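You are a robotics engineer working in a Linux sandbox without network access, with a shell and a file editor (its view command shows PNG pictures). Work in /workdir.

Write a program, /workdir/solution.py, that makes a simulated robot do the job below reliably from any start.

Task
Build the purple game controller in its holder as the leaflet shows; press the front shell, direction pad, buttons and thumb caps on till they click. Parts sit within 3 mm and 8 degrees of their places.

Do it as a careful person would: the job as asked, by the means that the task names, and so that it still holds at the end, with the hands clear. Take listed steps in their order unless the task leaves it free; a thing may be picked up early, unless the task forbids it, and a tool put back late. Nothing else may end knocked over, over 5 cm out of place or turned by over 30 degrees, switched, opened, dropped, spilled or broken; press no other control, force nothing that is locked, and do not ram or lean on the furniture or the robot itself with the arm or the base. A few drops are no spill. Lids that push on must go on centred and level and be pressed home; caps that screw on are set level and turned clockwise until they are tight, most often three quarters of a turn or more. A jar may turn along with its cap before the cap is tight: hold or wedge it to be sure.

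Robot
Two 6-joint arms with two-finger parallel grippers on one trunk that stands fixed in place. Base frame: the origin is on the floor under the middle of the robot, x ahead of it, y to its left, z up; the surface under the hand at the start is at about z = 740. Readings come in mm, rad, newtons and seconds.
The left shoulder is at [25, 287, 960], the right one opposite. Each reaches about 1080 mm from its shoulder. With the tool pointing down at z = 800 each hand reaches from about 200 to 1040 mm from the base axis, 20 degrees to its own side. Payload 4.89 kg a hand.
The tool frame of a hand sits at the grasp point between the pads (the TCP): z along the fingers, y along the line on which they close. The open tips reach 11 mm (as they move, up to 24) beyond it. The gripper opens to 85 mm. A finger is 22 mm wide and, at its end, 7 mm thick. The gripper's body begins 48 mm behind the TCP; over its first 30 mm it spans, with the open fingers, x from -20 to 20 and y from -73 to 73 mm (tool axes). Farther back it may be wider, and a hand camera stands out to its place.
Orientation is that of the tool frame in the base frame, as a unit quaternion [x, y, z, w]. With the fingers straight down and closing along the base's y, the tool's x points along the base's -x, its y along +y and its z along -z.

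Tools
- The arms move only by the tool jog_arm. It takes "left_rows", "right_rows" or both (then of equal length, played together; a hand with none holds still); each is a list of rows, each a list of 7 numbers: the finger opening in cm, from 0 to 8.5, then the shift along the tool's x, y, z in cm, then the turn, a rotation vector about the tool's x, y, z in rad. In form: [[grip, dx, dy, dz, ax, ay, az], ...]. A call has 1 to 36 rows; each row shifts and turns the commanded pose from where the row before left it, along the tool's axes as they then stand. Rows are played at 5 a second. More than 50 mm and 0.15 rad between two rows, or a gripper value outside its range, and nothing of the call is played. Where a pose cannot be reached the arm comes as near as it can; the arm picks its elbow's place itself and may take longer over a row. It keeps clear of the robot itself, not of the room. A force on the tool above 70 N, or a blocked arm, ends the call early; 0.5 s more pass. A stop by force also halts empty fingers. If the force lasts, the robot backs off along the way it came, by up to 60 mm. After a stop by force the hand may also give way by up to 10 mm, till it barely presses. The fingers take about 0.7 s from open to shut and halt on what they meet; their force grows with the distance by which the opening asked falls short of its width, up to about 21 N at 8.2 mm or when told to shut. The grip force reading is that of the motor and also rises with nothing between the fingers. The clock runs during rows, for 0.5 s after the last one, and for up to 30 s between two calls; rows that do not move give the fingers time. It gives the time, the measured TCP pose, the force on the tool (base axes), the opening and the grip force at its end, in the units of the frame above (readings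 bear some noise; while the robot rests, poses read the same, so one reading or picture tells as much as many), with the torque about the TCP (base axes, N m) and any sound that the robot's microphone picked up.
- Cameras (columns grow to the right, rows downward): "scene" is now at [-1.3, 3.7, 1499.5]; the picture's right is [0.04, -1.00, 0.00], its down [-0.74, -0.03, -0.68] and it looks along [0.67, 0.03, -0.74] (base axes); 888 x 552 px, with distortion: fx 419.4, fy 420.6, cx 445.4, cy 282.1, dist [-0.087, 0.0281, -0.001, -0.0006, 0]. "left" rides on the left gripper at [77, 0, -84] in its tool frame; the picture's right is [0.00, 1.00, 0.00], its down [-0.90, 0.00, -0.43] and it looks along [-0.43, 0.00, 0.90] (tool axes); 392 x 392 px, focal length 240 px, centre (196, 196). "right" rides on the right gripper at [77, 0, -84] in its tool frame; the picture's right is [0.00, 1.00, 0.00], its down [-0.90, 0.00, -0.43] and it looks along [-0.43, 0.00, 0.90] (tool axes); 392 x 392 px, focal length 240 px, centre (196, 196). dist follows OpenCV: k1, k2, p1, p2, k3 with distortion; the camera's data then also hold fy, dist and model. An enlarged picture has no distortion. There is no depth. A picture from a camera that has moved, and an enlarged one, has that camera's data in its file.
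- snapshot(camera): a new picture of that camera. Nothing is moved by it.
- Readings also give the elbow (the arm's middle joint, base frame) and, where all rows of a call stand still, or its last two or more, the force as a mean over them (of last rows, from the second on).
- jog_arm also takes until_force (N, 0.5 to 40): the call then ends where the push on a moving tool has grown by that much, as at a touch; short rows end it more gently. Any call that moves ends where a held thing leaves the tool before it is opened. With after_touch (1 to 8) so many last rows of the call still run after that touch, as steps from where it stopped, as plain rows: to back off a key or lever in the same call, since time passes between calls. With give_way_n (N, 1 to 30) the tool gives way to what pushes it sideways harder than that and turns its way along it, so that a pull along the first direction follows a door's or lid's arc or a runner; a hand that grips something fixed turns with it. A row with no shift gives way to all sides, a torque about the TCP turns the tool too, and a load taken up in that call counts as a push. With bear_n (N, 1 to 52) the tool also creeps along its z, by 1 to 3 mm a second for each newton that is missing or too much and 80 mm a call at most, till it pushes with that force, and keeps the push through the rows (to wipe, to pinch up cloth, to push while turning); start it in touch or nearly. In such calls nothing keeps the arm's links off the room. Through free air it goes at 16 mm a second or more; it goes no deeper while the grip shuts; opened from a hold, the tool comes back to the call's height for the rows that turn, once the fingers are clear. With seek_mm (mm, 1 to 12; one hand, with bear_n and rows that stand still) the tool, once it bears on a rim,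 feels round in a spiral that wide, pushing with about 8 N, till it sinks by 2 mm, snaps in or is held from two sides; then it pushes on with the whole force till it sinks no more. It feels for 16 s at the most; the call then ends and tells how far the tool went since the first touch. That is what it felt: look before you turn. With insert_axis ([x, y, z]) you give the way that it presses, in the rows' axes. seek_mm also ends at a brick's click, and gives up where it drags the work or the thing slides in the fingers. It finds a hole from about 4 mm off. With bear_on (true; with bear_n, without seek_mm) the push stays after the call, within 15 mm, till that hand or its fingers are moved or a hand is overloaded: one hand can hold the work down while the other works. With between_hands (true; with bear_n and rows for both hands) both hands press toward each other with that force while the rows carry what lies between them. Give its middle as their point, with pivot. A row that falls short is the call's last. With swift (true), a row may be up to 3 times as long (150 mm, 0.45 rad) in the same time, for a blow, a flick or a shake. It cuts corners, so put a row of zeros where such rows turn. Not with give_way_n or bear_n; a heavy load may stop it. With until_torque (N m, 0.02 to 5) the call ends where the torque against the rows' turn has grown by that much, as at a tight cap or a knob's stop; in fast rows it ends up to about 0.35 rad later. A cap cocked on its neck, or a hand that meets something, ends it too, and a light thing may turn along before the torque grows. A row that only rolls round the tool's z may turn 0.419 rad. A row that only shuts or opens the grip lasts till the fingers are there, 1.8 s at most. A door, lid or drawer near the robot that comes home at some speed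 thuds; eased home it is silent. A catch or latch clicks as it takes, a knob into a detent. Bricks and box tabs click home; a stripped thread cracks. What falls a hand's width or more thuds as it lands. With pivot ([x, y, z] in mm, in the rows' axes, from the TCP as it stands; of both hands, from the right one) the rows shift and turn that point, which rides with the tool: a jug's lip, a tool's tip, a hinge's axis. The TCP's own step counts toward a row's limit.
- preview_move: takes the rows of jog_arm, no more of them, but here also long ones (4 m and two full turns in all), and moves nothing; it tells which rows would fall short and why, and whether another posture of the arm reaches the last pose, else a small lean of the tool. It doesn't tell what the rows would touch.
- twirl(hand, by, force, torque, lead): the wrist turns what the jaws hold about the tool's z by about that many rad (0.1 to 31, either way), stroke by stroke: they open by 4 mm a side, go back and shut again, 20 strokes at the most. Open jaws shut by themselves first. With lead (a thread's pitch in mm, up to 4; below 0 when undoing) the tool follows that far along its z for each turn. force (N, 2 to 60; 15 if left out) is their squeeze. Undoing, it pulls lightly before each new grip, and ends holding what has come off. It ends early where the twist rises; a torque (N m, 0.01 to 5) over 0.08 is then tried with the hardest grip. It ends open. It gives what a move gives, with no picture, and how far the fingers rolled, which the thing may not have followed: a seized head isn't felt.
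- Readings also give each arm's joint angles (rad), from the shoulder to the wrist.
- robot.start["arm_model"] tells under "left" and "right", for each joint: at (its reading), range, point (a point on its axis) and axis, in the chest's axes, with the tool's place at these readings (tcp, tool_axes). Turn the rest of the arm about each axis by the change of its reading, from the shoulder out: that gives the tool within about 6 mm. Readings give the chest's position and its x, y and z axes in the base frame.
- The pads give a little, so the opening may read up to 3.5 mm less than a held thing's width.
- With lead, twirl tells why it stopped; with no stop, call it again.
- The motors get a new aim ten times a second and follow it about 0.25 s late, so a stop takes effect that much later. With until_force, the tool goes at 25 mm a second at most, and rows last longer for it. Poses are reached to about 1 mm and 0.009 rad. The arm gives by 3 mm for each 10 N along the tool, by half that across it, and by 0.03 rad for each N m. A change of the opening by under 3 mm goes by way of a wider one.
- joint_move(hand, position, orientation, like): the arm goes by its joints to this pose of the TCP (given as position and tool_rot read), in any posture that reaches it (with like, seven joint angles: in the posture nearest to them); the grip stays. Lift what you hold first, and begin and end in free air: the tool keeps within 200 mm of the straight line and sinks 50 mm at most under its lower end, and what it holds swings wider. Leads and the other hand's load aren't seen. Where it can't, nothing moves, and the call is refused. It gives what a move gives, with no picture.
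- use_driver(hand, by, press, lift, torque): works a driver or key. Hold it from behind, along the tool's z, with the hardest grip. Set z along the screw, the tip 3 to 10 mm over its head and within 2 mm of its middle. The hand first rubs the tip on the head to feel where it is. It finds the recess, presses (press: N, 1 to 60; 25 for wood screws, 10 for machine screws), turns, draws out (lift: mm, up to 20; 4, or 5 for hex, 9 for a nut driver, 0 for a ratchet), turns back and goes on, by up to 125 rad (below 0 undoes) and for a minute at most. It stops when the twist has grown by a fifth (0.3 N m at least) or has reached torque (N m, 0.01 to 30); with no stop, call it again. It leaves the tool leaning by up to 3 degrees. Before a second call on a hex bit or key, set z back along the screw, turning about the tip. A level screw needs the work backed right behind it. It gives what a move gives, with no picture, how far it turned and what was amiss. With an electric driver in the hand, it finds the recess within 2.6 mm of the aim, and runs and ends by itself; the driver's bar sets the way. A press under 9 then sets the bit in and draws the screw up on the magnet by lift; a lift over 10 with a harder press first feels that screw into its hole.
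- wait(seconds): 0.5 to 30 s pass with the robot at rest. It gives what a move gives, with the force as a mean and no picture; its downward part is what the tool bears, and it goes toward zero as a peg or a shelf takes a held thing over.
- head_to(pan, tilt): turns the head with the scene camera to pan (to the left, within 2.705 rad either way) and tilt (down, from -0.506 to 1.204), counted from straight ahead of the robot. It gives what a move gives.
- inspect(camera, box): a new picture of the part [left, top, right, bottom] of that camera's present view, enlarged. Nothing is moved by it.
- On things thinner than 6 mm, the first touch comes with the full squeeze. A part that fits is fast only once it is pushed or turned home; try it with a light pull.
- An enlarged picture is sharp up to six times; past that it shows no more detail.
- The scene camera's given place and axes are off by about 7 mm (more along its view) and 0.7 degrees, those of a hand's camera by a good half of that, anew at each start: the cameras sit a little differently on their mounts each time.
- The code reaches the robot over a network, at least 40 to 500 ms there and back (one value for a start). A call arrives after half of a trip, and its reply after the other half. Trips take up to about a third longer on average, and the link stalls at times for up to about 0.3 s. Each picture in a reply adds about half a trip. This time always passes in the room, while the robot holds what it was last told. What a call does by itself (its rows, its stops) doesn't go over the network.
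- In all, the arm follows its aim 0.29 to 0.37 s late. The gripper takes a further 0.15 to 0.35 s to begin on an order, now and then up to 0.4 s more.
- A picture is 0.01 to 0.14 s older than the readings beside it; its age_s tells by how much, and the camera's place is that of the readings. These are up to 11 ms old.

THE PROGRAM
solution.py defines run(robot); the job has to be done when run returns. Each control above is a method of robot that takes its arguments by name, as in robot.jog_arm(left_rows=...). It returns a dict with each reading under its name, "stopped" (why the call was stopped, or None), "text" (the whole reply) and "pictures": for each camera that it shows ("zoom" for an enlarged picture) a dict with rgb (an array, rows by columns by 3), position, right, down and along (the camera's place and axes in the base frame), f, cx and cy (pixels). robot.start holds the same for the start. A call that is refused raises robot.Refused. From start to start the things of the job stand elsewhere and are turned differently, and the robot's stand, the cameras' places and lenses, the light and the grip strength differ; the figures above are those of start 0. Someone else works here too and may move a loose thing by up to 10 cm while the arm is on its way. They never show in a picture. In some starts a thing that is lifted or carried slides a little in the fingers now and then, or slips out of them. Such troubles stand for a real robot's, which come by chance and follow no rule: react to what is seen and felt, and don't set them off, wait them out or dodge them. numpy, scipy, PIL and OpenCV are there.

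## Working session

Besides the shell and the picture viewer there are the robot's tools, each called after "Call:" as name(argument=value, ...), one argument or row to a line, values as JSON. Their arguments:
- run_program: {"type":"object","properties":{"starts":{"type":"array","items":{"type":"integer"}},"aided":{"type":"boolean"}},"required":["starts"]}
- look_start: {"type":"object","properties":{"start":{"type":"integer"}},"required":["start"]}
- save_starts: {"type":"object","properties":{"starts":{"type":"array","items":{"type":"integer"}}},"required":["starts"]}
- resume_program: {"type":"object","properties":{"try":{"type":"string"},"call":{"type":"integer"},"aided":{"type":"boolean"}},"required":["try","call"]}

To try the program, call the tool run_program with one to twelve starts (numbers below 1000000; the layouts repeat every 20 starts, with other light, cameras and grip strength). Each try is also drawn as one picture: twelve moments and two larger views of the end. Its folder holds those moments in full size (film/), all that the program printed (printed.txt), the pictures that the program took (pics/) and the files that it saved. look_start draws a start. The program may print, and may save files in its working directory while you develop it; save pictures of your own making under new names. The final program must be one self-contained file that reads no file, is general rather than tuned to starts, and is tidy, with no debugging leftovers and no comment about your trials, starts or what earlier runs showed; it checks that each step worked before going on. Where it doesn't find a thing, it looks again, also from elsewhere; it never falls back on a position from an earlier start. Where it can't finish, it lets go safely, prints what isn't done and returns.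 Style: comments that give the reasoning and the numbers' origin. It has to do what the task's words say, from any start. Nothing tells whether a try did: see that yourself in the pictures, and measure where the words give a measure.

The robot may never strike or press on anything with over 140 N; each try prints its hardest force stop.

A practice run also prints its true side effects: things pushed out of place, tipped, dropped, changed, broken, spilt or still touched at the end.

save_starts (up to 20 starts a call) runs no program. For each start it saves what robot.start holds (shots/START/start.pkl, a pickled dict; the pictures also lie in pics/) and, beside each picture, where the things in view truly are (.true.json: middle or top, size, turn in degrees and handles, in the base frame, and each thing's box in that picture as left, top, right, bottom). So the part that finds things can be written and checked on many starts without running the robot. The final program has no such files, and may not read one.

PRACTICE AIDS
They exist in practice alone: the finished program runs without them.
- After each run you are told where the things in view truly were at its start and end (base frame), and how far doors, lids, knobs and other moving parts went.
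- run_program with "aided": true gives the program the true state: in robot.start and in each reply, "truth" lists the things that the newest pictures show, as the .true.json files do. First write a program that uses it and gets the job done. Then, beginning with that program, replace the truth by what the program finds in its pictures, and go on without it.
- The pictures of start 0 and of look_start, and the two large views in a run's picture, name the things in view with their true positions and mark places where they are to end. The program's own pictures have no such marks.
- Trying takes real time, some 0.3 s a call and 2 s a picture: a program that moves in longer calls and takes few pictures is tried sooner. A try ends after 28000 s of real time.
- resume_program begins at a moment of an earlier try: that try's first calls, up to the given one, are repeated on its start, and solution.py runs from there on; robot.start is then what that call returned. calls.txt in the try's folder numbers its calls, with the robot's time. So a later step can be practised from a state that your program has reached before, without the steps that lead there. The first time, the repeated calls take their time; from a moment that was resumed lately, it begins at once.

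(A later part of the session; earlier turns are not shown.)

```bash
cd /workdir && cat src/f_survey.py src/g_parts.py
```

```text
# --------------------------------------------------------------------- the table from the head camera

NEAR, FAR, LEFT = 320, 1060, 510         # the stretch of the table that the arms can work on
# Each colour as log(red / green), log(blue / green) and log(brightness), less those of the table
# top around it. That takes out the cast of the light and of the camera.
COLOURS = {"table": (0, 0, -0.1), "grey": (0.11, 0.06, -0.1), "white": (0.12, 0.08, 0.35),
           "black": (0.11, 0.11, -0.75), "blue": (-0.45, 0.67, -0.4), "green": (-0.38, -0.33, -0.6),
           "purple": (0.4, 0.7, -0.35), "orange": (0.69, -0.76, -0.27), "teal": (-0.93, 0.05, -0.32),
           "pink": (0.55, 0.27, 0.2), "yellow": (0.27, -1.05, -0.12), "wood": (0.5, -0.35, -0.3),
           "red": (1.3, 0.05, -0.6)}


def photograph_table(link):
    """Nine enlarged pictures that cover the table at about half a millimetre a pixel."""
    def view_of(picture):
        return View(picture["rgb"], camera_pose(picture), picture["f"], (picture["cx"], picture["cy"]))

    wide, tiles = view_of(link("snapshot", camera="scene")["pictures"]["scene"]), []
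    xs, ys = np.linspace(NEAR, FAR, 4), np.linspace(-LEFT, LEFT, 4)
    for i, j in itertools.product(range(3), range(3)):
        corners = wide.project(list(itertools.product(xs[i:i + 2], ys[j:j + 2], [TABLE])))
        box = [int(edge) for edge in (*corners.min(0) - 4, *corners.max(0) + 4)]
        tiles.append(view_of(link("inspect", camera="scene", box=box)["pictures"]["zoom"]))
    return tiles


def stitch(tiles):
    """One picture from the same eye whose plane is the table top, at two pixels a millimetre."""
    eye = tiles[0].eye
    plan = View(None, frame(eye, np.array([[0, -1, 0], [-1, 0, 0], [0, 0, -1]])),
                2 * (eye[2] - TABLE), (2 * (LEFT - eye[1]), 2 * (FAR - eye[0])))
    square, total = np.c_[rectangle(100, 100, 700), [TABLE] * 4], 0
    for tile in tiles:               # their exposures differ, so they are faded into each other
        weight = np.minimum(ndimage.distance_transform_cdt(np.pad(np.ones(tile.rgb.shape[:2])[2:, 2:], 1)), 40)
        mapping = cv2.getPerspectiveTransform(*(np.float32(view.project(square)) for view in (tile, plan)))
        total += cv2.warpPerspective(np.float32(np.dstack([tile.rgb * weight[..., None], weight])),
                                     mapping, (4 * LEFT, 2 * (FAR - NEAR)))
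    return replace(plan, rgb=total[..., :3] / np.maximum(total[..., 3:], 1e-3))


def blur(image, sigma):
    return cv2.GaussianBlur(np.float32(image), (0, 0), sigma)


class Survey:
    """Maps of the table with cells of 1 mm: the colour of each cell and whether it is bare."""

    def __init__(self, tiles, correction=np.eye(4)):
        self.view = stitch([replace(tile, camera=correction @ tile.camera) for tile in tiles])
        logs = np.log(cv2.resize(self.view.rgb, None, fx=0.5, fy=0.5, interpolation=cv2.INTER_AREA) + 8)
        tones = blur(logs @ np.array([[1, -1, 0], [0, -1, 1], [1 / 3] * 3]).T, 0.7)
        # The table top fills most of the middle of the map. Its local tone is the mean over 12 cm.
        shown, middle = logs.max(-1) > np.log(9), np.s_[200:, 200:-200]
        tones -= np.median(tones[middle][shown[middle]], axis=0)
        plain = np.float32(shown & (length(tones[..., :2]) < 0.08))[..., None]
        tones -= cv2.blur(tones * plain, (120, 120)) / (cv2.blur(plain, (120, 120))[..., None] + 0.01)
        self.colours = np.argmin([length((tones - tone) * (1, 1, 0.3)) for tone in COLOURS.values()], axis=0)
        self.colours[~shown] = -1
        edges = np.hypot(*np.gradient(tones[..., 2])) > 0.045
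        things = ndimage.binary_opening(edges | (length(tones[..., :2]) > 0.09))
        # A motor's side mirrors the table: only gaps over 9 mm count as bare.
        gaps = cv2.morphologyEx(np.uint8(shown & ~things), cv2.MORPH_OPEN,
                                cv2.getStructuringElement(cv2.MORPH_ELLIPSE, (9, 9)))
        regions = ndimage.label(gaps)[0]
        self.bare = regions == np.bincount(regions[regions > 0]).argmax()

    def cells(self, points):
        columns, rows = np.round(self.view.project(points) / 2).astype(int).T
        return np.clip(rows, 0, self.bare.shape[0] - 1), np.clip(columns, 0, self.bare.shape[1] - 1)

    def coloured(self, names):
        return np.isin(self.colours, [list(COLOURS).index(name) for name in names.split()]) & ~self.bare

    def silhouette(self, shape, pose, margin):
        mask = np.zeros(self.bare.shape, np.uint8)
        for z in np.linspace(0, shape.height, 8):
            rows, columns = self.cells(apply(pose, np.c_[shape.outline, np.full(len(shape.outline), z)]))
            cv2.fillPoly(mask, [np.int32(np.c_[columns, rows])], 1)
            cv2.polylines(mask, [np.int32(np.c_[columns, rows])], True, 1, 2 * margin + 1)
        return mask > 0

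    def erase(self, shape, pose):
        """Takes a part off the map, with the 6 mm of shade round it."""
        self.bare |= self.silhouette(shape, pose, 6)

    def room(self, points):
        """How far the table is bare round the feet of these points; below 0 within a thing."""
        outside, inside = (cv2.distanceTransform(np.uint8(mask), cv2.DIST_L2, 5)
                           for mask in (self.bare, ~self.bare))
        feet = np.reshape(points, (-1, 3)) * (1, 1, 0) + TABLE * UP
        return (outside - inside)[self.cells(feet)].reshape(np.shape(points)[:-1])

    def spots(self, shape, count, allowed=True, z=TABLE):
        """The places where a blob of the part's colour and size stands out most."""
        mask, size = self.coloured(shape.patches[0][0]) & allowed, min(0.7 * shape.radius, 25)
        mask = cv2.morphologyEx(np.uint8(mask), cv2.MORPH_CLOSE, np.ones((int(shape.height) | 1, 1)))
        score = blur(mask, size) - 1.25 * blur(mask, 2 * size)       # a straight border gives none
        rows, columns = np.nonzero((score == ndimage.maximum_filter(score, int(3 * size))) & (score > 0.04))
        best = np.argsort(-score[rows, columns])[:count]
        return self.view.on_level(2 * np.c_[columns[best], rows[best]], z + shape.height / 2) - shape.middle

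    def likeness(self, shape, pose):
        """From 0 to 1: has the map the part's colours there, and bare table all round it?"""
        colours = np.mean([self.coloured(names)[self.cells(apply(pose, points))].mean()
                           for names, points in shape.patches])
        ring = self.silhouette(shape, pose, 7) & ~self.silhouette(shape, pose, 4)
        return np.sqrt(colours) * (1 + self.bare[ring].mean()) / 2

    def find(self, shape, allowed=True):
        """Fits of a part that stands upright on the table, the best first. Drawings on a leaflet
        and things on other furniture have no bare table next to them."""
        spots, fits = self.spots(shape, 50, allowed), []
        for spot in spots[self.room(spots) > -0.7 * shape.radius - 10][:14]:
            one = locate(self.view, shape, turned(shift(*spot), shape), 10 + 0.6 * shape.radius)
            fits.append(Fit(one.pose, one.support * self.likeness(shape, one.pose)))
        return sorted(fits, key=lambda one: -one.support)


# ------------------------------------------------------------------------------ the leaflet's steps

@dataclass(eq=False)
class Part:
    """A part and how it is handled. Heights are those of its underside over the table, as felt."""
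    name: str
    shape: Shape
    place: tuple             # in the holder's frame
    width: float             # between the fingers
    tips: float              # how far the fingertips stay above its underside
    angles: tuple            # the turns of the hand at which it can be gripped
    entry: float             # the height at which it meets the rim of its place, if it misses
    inside: float            # at this height it is surely in
    release: float           # how deep the fingers can take it
    seated: float
    middle: tuple = (0, 0)   # where it is gripped and pressed
    forces: tuple = ()       # tried in turn till it clicks
    pose: np.ndarray = None  # where it was last seen lying loose
    done: bool = False

    def holds(self):
        """The poses of the tool in the part's frame."""
        above = shift(*self.middle, self.tips + fingertip(self.width))
        return [above @ turn(z=angle * DEG) @ DOWN for angle in self.angles]

    def seats(self):
        """Its poses in the holder's frame that all look as in the leaflet."""
        return [shift(*self.place, self.seated) @ turn(z=angle)
                for angle in np.arange(0, 6.2, self.shape.period or 15 * DEG)]


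def leaflet():
    """Steps 2 to 8; the back shell of step 1 lies in the holder already.

    A press far from the middle of the front shell levers it off again, from about 0.9 N m on. The
    outermost button is 66 mm out, so the forces for pad and buttons stay under 13 N. Seated buttons
    stand 4 mm proud; a new one is let go half-way in, before the fingers meet its neighbours."""
    round_ = tuple(range(0, 360, 15))
    steps = [Part(f"{side} motor", MOTOR, place, 21.6, 13.8, round_, 21.5, 17.5, 13, 10)
             for side, place in zip(("left", "right"), MOTOR_RINGS)]
    # The battery is held by its ends, since beside it the shell's lip leaves the fingers no room;
    # the board is held across its two stick housings, the front shell across its waist.
    steps += [Part("battery", BATTERY, (0, 18), 44, 4.5, (90, -90), 13, 10.8, 8, 8),
              Part("board", BOARD, (0, 18), 59.5, 6, (90, -90), 26, 20.3, 18, 18.7, (0, -11.4)),
              Part("front shell", FRONT, (0, 0), 58, 3, (0, 180), 27, 25.2, 23, 22.9, (0, 18), (3, 7, 12, 20)),
              Part("direction pad", PAD, PAD_HOLE, 28, 8, (0, 90, 180, 270), 39, 36.5, 32.5, 29,
                   forces=(2, 5, 8, 11))]
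    steps += [Part(f"{colour} button", BUTTONS[colour], place, 12, 8.8, round_, 39, 37, 34.8, 29,
                   forces=(2, 5, 8, 11)) for colour, place in BUTTON_HOLES.items()]
    steps += [Part(f"{side} thumb cap", CAP, place, 18.6, 12.5, round_, 39, 36.5, 33.5, 33.5,
                   forces=(3, 7, 12, 18)) for side, place in zip(("left", "right"), STICK_HOLES)]
    return steps


def hand_outline(opening):
    """Points on the outside of the hand, in the tool frame: pads, ribs, knuckles, body, camera."""
    tip, half = fingertip(opening), opening / 2
    levels = [(11, half, tip), (11, half + 7, tip), (8, half + 14, tip - 6), (20, half + 35, tip - 40),
              (20, 73, -48), (60, 40, -65)]
    points = [(x * k, y * side, z) for x, y, z in levels for k in (-1, 0, 1) for side in (-1, 1)]
    return np.array(points + [(105, y, -70) for y in (-22, 0, 22)])
```

```bash
cd /workdir && cat src/h_job.py
```

```text
# ------------------------------------------------------------------------------------------ the job

SPARE = 10       # the fingers open by this much more than the part is wide
TRIES = 6        # for each part
# Where a part that met a rim is offered next, in the tool's axes. The places have 0.5 mm of play,
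# and the camera is least sure along the tool's x, the way it looks.
SECOND_TRIES = [(0.8, 0), (-0.8, 0), (0, 0.8), (0, -0.8), (1.6, 0), (-1.6, 0),
                (0.9, 0.9), (-0.9, -0.9), (0.9, -0.9), (-0.9, 0.9)]


@dataclass(eq=False)
class Grasp:
    part: Part
    held: np.ndarray         # the part's pose in the tool frame


class Job:
    def __init__(self, robot):
        self.link = Link(robot)
        self.arms = [Arm(self.link, side) for side in ("left", "right")]
        self.arm = self.arms[0]      # the one at work; the other is parked
        self.grasp = None
        self.parts = leaflet()
        self.front = next(part for part in self.parts if part.shape is FRONT)
        self.holder = None
        self.correction = np.eye(4)  # of the head camera's pose
        self.survey = None

    def use(self, arm):
        if arm is not self.arm:
            self.arm.park()
        self.arm = arm
        return arm

    # ------------------------------------------------------------------------------ finding things

    def get_bearings(self):
        """Finds the holder, calibrates both hand cameras on it, and by it the head camera."""
        for arm in self.arms:
            arm.park()
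        self.link("head_to", pan=0.0, tilt=0.85)
        tiles = photograph_table(self.link)
        survey = Survey(tiles)
        seen = best_of(survey.find(HOLDER))
        if seen.support < 0.25:
            raise Trouble("the holder with the back shell is not in sight")
        self.holder = seen.pose
        for arm in reversed(self.arms):
            self.holder = calibrate_hand(self.use(arm), self.holder)
        seen = fit([survey.view], HOLDER, seen.pose, np.array([20, 20, 10, 0.008, 0.008, 0.1]), reach=3)
        self.correction = self.holder @ inverse(seen.pose)
        self.survey = Survey(tiles, self.correction)
        self.take_stock(self.survey)

    def take_stock(self, survey):
        """Gives each loose part its place. The better of two fits on one spot has it."""
        loose = [part for part in self.parts if not part.done]
        taken = survey.silhouette(HOLDER, self.holder, 0)
        fits = [(one, shape) for shape in {part.shape for part in loose} for one in survey.find(shape, ~taken)]
        for part in loose:
            part.pose = None
        for one, shape in sorted(fits, key=lambda pair: -pair[0].support):
            part = next((part for part in loose if part.shape is shape and part.pose is None), None)
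            if part and one.support > 0.25 and not taken[survey.cells(apply(one.pose, shape.middle))]:
                part.pose = one.pose
                taken |= survey.silhouette(shape, one.pose, 2)

    def look_over_table(self):
        self.arm.park()
        self.survey = Survey(photograph_table(self.link), self.correction)
        self.take_stock(self.survey)

    def find(self, part):
        if part.pose is None:
            self.look_over_table()
        for cover in self.parts:     # the board or the front shell may lie on it
            if cover.shape.radius > max(50, part.shape.radius) and not cover.done and cover.pose is not None:
                under = self.survey.silhouette(cover.shape, cover.pose, 0)
                if part.pose is None or under[self.survey.cells(part.pose[:3, 3])]:
                    self.pick(cover)
                    self.set_down()
                    self.look_over_table()
        if part.pose is None:
            raise Trouble("it is not in sight")

    def measure(self, part):
        """A close look just before the grip: someone may have moved the part meanwhile."""
        shape = part.shape
        view = self.arm.look(apply(part.pose, shape.middle), 2 * shape.radius + 30)
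        seen = locate(view, shape, turned(part.pose, shape), 10 + shape.radius / 4)
        if shape.radius > 50:
            propped = locate_propped(view, shape, part.pose, 25)
            if propped.support > seen.support + 0.1 or propped.pose[2, 3] > TABLE + 2:
                seen = best_of([seen, propped])
        if seen.support < 0.55:
            raise Trouble("it does not lie where it was seen before")
        part.pose = seen.pose

    # ------------------------------------------------------------------- picking up and putting down

    def seat_for(self, arm, part, hold):
        """The seat that this arm reaches with this hold and the least turn, if there is one."""
        seats = [seat for seat in part.seats() if arm.reaches(self.holder @ seat @ hold)]
        return min(seats, key=lambda seat: abs(heading(self.holder @ seat @ hold @ DOWN)), default=None)

    def clearance(self, tools, opening):
        """How near the hand comes to other things at each of the poses. Loose parts are at most
        26 high; tall things are taken to rise as the leaflets lean, by 1.7 mm a mm."""
        points = np.array([apply(tool, hand_outline(opening)) for tool in tools])
        return (self.survey.room(points) + np.maximum(points[..., 2] - TABLE - 26, 0) / 1.7).min(1)

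    def plan(self, part, arms):
        """Chooses arm and hold: above all with room for the fingers, then one that also reaches
        the seat, then the arm that is at work already, with little turning."""
        options = [(arm, hold) for arm in arms for hold in part.holds() if arm.reaches(part.pose @ hold)]
        if not options:
            raise Trouble("it lies out of reach")
        rooms = self.clearance([part.pose @ hold for _, hold in options], part.width + SPARE)
        merits = [min(room, 0) + min(room, 8) / 4 + 5 * (self.seat_for(arm, part, hold) is not None)
                  + (arm is self.arm) + min(arm.sign * part.pose[1, 3] + 100, 0) / 50
                  - abs(heading(part.pose @ hold @ DOWN)) / 2 for (arm, hold), room in zip(options, rooms)]
        return options[np.argmax(merits)]

    def pick(self, part):
        self.survey.erase(part.shape, part.pose)
        arm, hold = self.plan(part, self.arms)
        self.use(arm).opening = part.width + SPARE
        arm.travel(at_height(part.pose @ hold, TABLE + 72))
        self.measure(part)
        goal = part.pose @ self.plan(part, [arm])[1]
        arm.move(at_height(goal, arm.pose[2, 3]), goal @ shift(z=part.tips - part.shape.height - 12))
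        arm.lower(goal @ shift(z=-1))
        arm.trim(goal)
        held = inverse(arm.pose) @ part.pose
        arm.grip(max(part.width - 12, 0))
        if abs(arm.width - part.width) > 2.5:
            raise Trouble(f"the fingers closed to {arm.width:.1f} mm, not to its {part.width} mm")
        self.grasp = Grasp(part, shift(y=-apply(held, (*part.middle, part.tips))[1]) @ held)
        part.pose = None
        arm.move(shift(z=16) @ arm.pose, step=4)     # slowly, as it may have lain on something

    def set_down(self):
        """Puts the held part on a bare spot that both arms reach, turned as in the leaflet."""
        arm, part, hold = self.arm, self.grasp.part, inverse(self.grasp.held)
        spots = np.array(list(itertools.product(range(400, 760, 10), range(-200, 201, 10), [TABLE])))
        merits = (np.minimum(self.survey.room(spots) - part.shape.radius, 45)
                  + np.minimum(length(spots - arm.pose[:3, 3]) - 2 * part.shape.radius - 30, 0)
                  - length(spots - self.holder[:3, 3]) / 30)
        poses = [shift(*spots[merits.argmax()]) @ turn(z=heading(self.holder) + angle * DEG)
                 for angle in (0, 45, -45, 90, -90, 180)]
        pose = next((pose for pose in poses if arm.reaches(pose @ hold)), poses[0])
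        arm.travel(shift(z=40) @ pose @ hold, step=25)
        arm.lower(shift(z=12) @ pose @ hold)
        arm.bear(3, depth=15)
        self.release()
        arm.rise()
        part.pose = pose

    def release(self):
        self.grasp = None
        self.arm.grip(self.arm.width + 7)

    # ------------------------------------------------------------------------------------- fitting

    def check_grasp(self):
        """Measures the part between the fingers; it may have slid or slipped out on the way."""
        arm, grasp, shape = self.arm, self.grasp, self.grasp.part.shape
        if abs(arm.width - grasp.part.width) > 2.5:
            raise Trouble(f"the fingers have closed to {arm.width:.1f} mm on the way")
        view = arm.look(apply(arm.pose @ grasp.held, shape.middle), 2 * shape.radius + 20)
        seen = fit([view], shape, view.tool @ grasp.held, np.array([1, 0.5, 0.1, 0.002, 0.003, 0.1]), view.tool)
        held = inverse(view.tool) @ seen.pose
        if seen.support < 0.5 or length(held[:3, 3] - grasp.held[:3, 3]) > 1.2:
            raise Trouble("it no longer sits in the fingers as it was gripped")
        grasp.held = held

    def check_holder(self, part):
        """The controller has some play between the holder's pegs, so it is measured anew."""
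        shape, raised = (FRONT, self.front.seats()[0]) if self.front.done else (HOLDER, np.eye(4))
        point, size = ((*part.place, part.entry), 90) if self.front.done else (LEDGE * UP, 200)
        seen = fit([self.arm.look(apply(self.holder, point), size)], shape, self.holder @ raised,
                   np.array([1, 1, 1e-3, 1e-5, 1e-5, 0.005]), reach=2)
        if seen.support > 0.45:
            self.holder = seen.pose @ inverse(raised)

    def insert(self, part, seat):
        arm = self.arm
        arm.travel(at_height(self.holder @ seat @ inverse(self.grasp.held), CRUISE), step=25)
        self.check_grasp()
        self.check_holder(part)
        held = self.grasp.held
        above = at_height(self.holder @ seat, TABLE + part.entry + 3.5) @ inverse(held)
        arm.move(at_height(above, arm.pose[2, 3]), shift(z=18) @ above)
        arm.lower(shift(z=2) @ above)
        for offset in [(0, 0)] + SECOND_TRIES:
            arm.aim(above @ shift(*offset), apply(held, (*part.middle, 0)))
            arm.bear(3, depth=(arm.pose @ held)[2, 3] - TABLE - part.release)
            if (arm.pose @ held)[2, 3] < TABLE + part.inside:
                self.release()
                return
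            arm.trim(at_height(arm.pose, above[2, 3]))
        raise Trouble("it does not sink into its place")

    def check_seated(self, part, seat):
        self.arm.opening = min(part.width + 25, 85)
        pose = self.holder @ seat
        view = self.arm.look(apply(pose, part.shape.middle), 2 * part.shape.radius + 25)
        seen = fit([view], part.shape, pose)
        if (seen.support < 0.35 or apart(seen.pose, pose) > 1.8
                or abs(heading(inverse(pose) @ seen.pose)) > 6 * DEG):
            raise Trouble("it does not sit in its place")

    def press(self, part, since):
        """Presses with the shut fingertips, harder step by step, till the part has clicked. The
        height at which they bear tells whether it is down."""
        arm, sounds = self.arm, self.link.sounds
        top = apply(self.holder @ part.seats()[0], (*part.middle, part.shape.height))
        # On the shell the fingers stand crosswise: lengthwise they would wedge between the caps.
        yaw = heading(arm.pose @ DOWN)
        if part is self.front:
            top = apply(self.holder, (0, 12, top[2] - TABLE))
            yaw += wrap(heading(self.holder) - yaw, np.pi)
        above = upright(top + (fingertip(0) + 6) * UP, yaw)
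        arm.move(at_height(arm.pose, TABLE + 88))
        arm.opening = 0
        arm.move(at_height(above, TABLE + 88))
        arm.grip(0)
        arm.lower(above)
        arm.trim(above)
        for number, force in enumerate(part.forces):
            arm.bear(force, depth=0 if number else 6, hold=5)
            proud = arm.pose[2, 3] - fingertip(0) - top[2]
            if number and sounds[since:] or abs(proud) > 4.5:
                break
        arm.rise()
        if abs(proud) > 2:
            raise Trouble(f"the fingertips bear {proud:+.1f} mm from where its top should be")
        if not set(sounds[since:]) - {"pop"}:
            raise Trouble("it has not clicked")

    def fit_part(self, part):
        self.find(part)
        self.pick(part)
        seat = self.seat_for(self.arm, part, inverse(self.grasp.held))
        if seat is None:             # too far for this arm, or past the stop of its wrist
            self.set_down()
            return
        since = len(self.link.sounds)
        self.insert(part, seat)
        if part.forces:
            self.press(part, since)
            if "pop" in self.link.sounds[since:]:
                self.press(self.front, len(self.link.sounds))
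        else:
            self.arm.rise()
            self.check_seated(part, seat)
        part.done = True

    def let_go(self):
        """Frees the hand after trouble: what it still holds goes back on the table."""
        if self.grasp and self.arm.width > self.arm.opening + 3:
            self.set_down()
        else:
            self.grasp = None
            self.arm.grip(min(self.arm.width + 7, 85))
            self.arm.rise()

    def build(self):
        self.get_bearings()
        for part in self.parts:
            for _ in range(TRIES):
                try:
                    self.fit_part(part)
                except Trouble as trouble:
                    print(f"{part.name}: {trouble}")
                    part.pose = None
                    self.let_go()
                if part.done:
                    print(f"{part.name}: in place")
                    break
            else:
                raise Trouble(f"the {part.name} could not be fitted")


def run(robot):
    job = Job(robot)
    try:
        job.build()
    except Trouble as trouble:
        print(f"Stopped: {trouble}.")
        print("Not done:", ", ".join(part.name for part in job.parts if not part.done))
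    job.arm.park()
```

```bash
cd /workdir && cat dev/debug.py && ls runs/015_start38 | head -80 && cat runs/015_start38/printed.txt
```

```text
# ---- DEBUG (development only)
import pickle, sys, time
np.set_printoptions(suppress=True,precision=2,linewidth=170)
def desc(p): return f"{p[:3,3].round(2)} yaw {heading(p)/DEG:.1f} tilt {tilt(p)/DEG:.1f}"
_J=[]; _N=[0]
def _log(*a): print(f"[{_N[0]} {_J[0].link.readings.get('clock')}]",*a,file=_F,flush=True)
_F=open('log.txt','w')
_print=print
def print(*a,**k):
    if 'file' not in k: _log('>>>',*a)
    _print(*a,**k)
def _over(v,shape,pose,tag):
    im=np.array(v.rgb,np.uint8); at,ac,off,tr=match_edges(v,shape,pose,.4)
    for q,o,t in zip(v.project(at),off,tr): cv2.circle(im,(int(q[0]*16),int(q[1]*16)),14,(0,255,255) if t>.5 and abs(o)<.35 else (255,0,0),-1,cv2.LINE_AA,4)
    cv2.imwrite(f'o{_N[0]:03d}_{tag}.jpg',im[::-1,::-1,::-1])
def _wrap(cls,name,after=None,before=None):
    f=getattr(cls,name)
    def g(self,*a,**k):
        if before: before(self,*a,**k)
        r=f(self,*a,**k)
        if after: after(self,r,*a,**k)
        return r
    setattr(cls,name,g)
def _count(self,r,c,**k):
    _N[0]+=1
    if r.get('heard'): _log('HEARD',r['heard'])
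    if r.get('stopped'): _log('STOP',r['stopped'],_J[0].arm.pose[:3,3])
_wrap(Job,'__init__',lambda s,r,*a:_J.append(s)); _wrap(Link,'__call__',_count)
_V=open('views.pkl','wb')
def _keep(s,v,*a): pickle.dump(dict(v.__dict__,n=_N[0],holder=_J[0].holder,held=_J[0].grasp and _J[0].grasp.held),_V); _V.flush()
_wrap(Arm,'look',_keep)
def _watch(name):
    f=globals()[name]
    def g(views,shape,guess,*a,**k):
        r=f(views,shape,guess,*a,**k); fr=sys._getframe(1); who=fr.f_code.co_name
        v=views[0] if isinstance(views,list) else views
        if isinstance(fr.f_locals.get('self'),Job) and v.tool is not None:
            g0=guess[len(guess)//2] if isinstance(guess,list) else guess
            _log(who,name,f'{r.support:.2f}','d(tool)',(r.pose[:3,3]-g0[:3,3])@v.tool[:3,:3],(rotvec(r.pose@inverse(g0))@v.tool[:3,:3]/DEG).round(1),desc(r.pose) if who=='measure' else ''); _over(v,shape,r.pose,who+name[6:])
        return r
    globals()[name]=g
for _n in ('fit','locate','locate_propped'): _watch(_n)
def _stock(s,r,sv,*a):
    im=cv2.resize(sv.view.rgb,None,fx=.5,fy=.5,interpolation=cv2.INTER_AREA).astype('u1')
    for p in s.parts:
        if p.pose is not None and not p.done:
            r_,c_=sv.cells(p.pose[:3,3]); cv2.putText(im,p.name,(int(c_),int(r_)),0,.4,(255,255,0)); cv2.circle(im,(int(c_),int(r_)),2,(255,0,0),-1)
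    cv2.imwrite(f'o{_N[0]:03d}_survey.jpg',im[:,:,::-1]); _log('stock',{p.name:None if p.pose is None else tuple(int(x) for x in p.pose[:2,3]) for p in s.parts if not p.done})
    pickle.dump(dict(holder=s.holder,correction=s.correction,err=[a.camera_error for a in s.arms],offset=[a.offset for a in s.arms]),open('cal.pkl','wb'))
_wrap(Job,'take_stock',_stock)
_wrap(Job,'plan',lambda s,r,p,*a:_log('plan',p.name,r[0].side,f'yaw {heading(p.pose@r[1]@DOWN)/DEG:.0f} room',s.clearance([p.pose@r[1]],p.width+SPARE)))
def _bear(a,r,force,**k):
    j=_J[0]; _log('bear',force,desc(inverse(j.holder)@a.pose@(j.grasp.held if j.grasp else shift(z=fingertip(0))@DOWN)),a.reading('force'))
_wrap(Arm,'bear',_bear)
_cal=calibrate
def calibrate(*a):
    e,h=_cal(*a); _log('calib',desc(h.pose),f'{h.support:.2f}',e[:3,3]); return e,h
cal.pkl
calls.txt
film
film.png
log.txt
o038_survey.jpg
o040_measure.jpg
o047_check_grasp.jpg
o048_check_holder.jpg
o056_check_seated.jpg
o058_measure.jpg
o065_check_grasp.jpg
o066_check_holder.jpg
o074_check_seated.jpg
o076_measure.jpg
o083_check_grasp.jpg
o084_check_holder.jpg
o092_check_seated.jpg
o094_measure.jpg
o094_measure_propped.jpg
o101_check_grasp.jpg
o102_check_holder.jpg
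o110_check_seated.jpg
o113_measure.jpg
o113_measure_propped.jpg
o120_check_grasp.jpg
o121_check_holder.jpg
o137_measure.jpg
o144_check_grasp.jpg
o145_check_holder.jpg
o162_measure.jpg
o169_check_grasp.jpg
o170_check_holder.jpg
o186_measure.jpg
o193_check_grasp.jpg
o194_check_holder.jpg
o210_measure.jpg
o217_check_grasp.jpg
o218_check_holder.jpg
o233_measure.jpg
o240_check_grasp.jpg
o247_measure.jpg
o254_check_grasp.jpg
o255_check_holder.jpg
o271_measure.jpg
o278_check_grasp.jpg
o279_check_holder.jpg
o295_measure.jpg
o302_check_grasp.jpg
o303_check_holder.jpg
o319_measure.jpg
o326_check_grasp.jpg
o327_check_holder.jpg
pics
printed.txt
solution.py
views.pkl
left motor: in place
right motor: in place
battery: in place
board: in place
front shell: in place
direction pad: in place
white button: in place
yellow button: in place
pink button: in place
teal button: it no longer sits in the fingers as it was gripped
teal button: in place
orange button: in place
left thumb cap: in place
right thumb cap: in place
```

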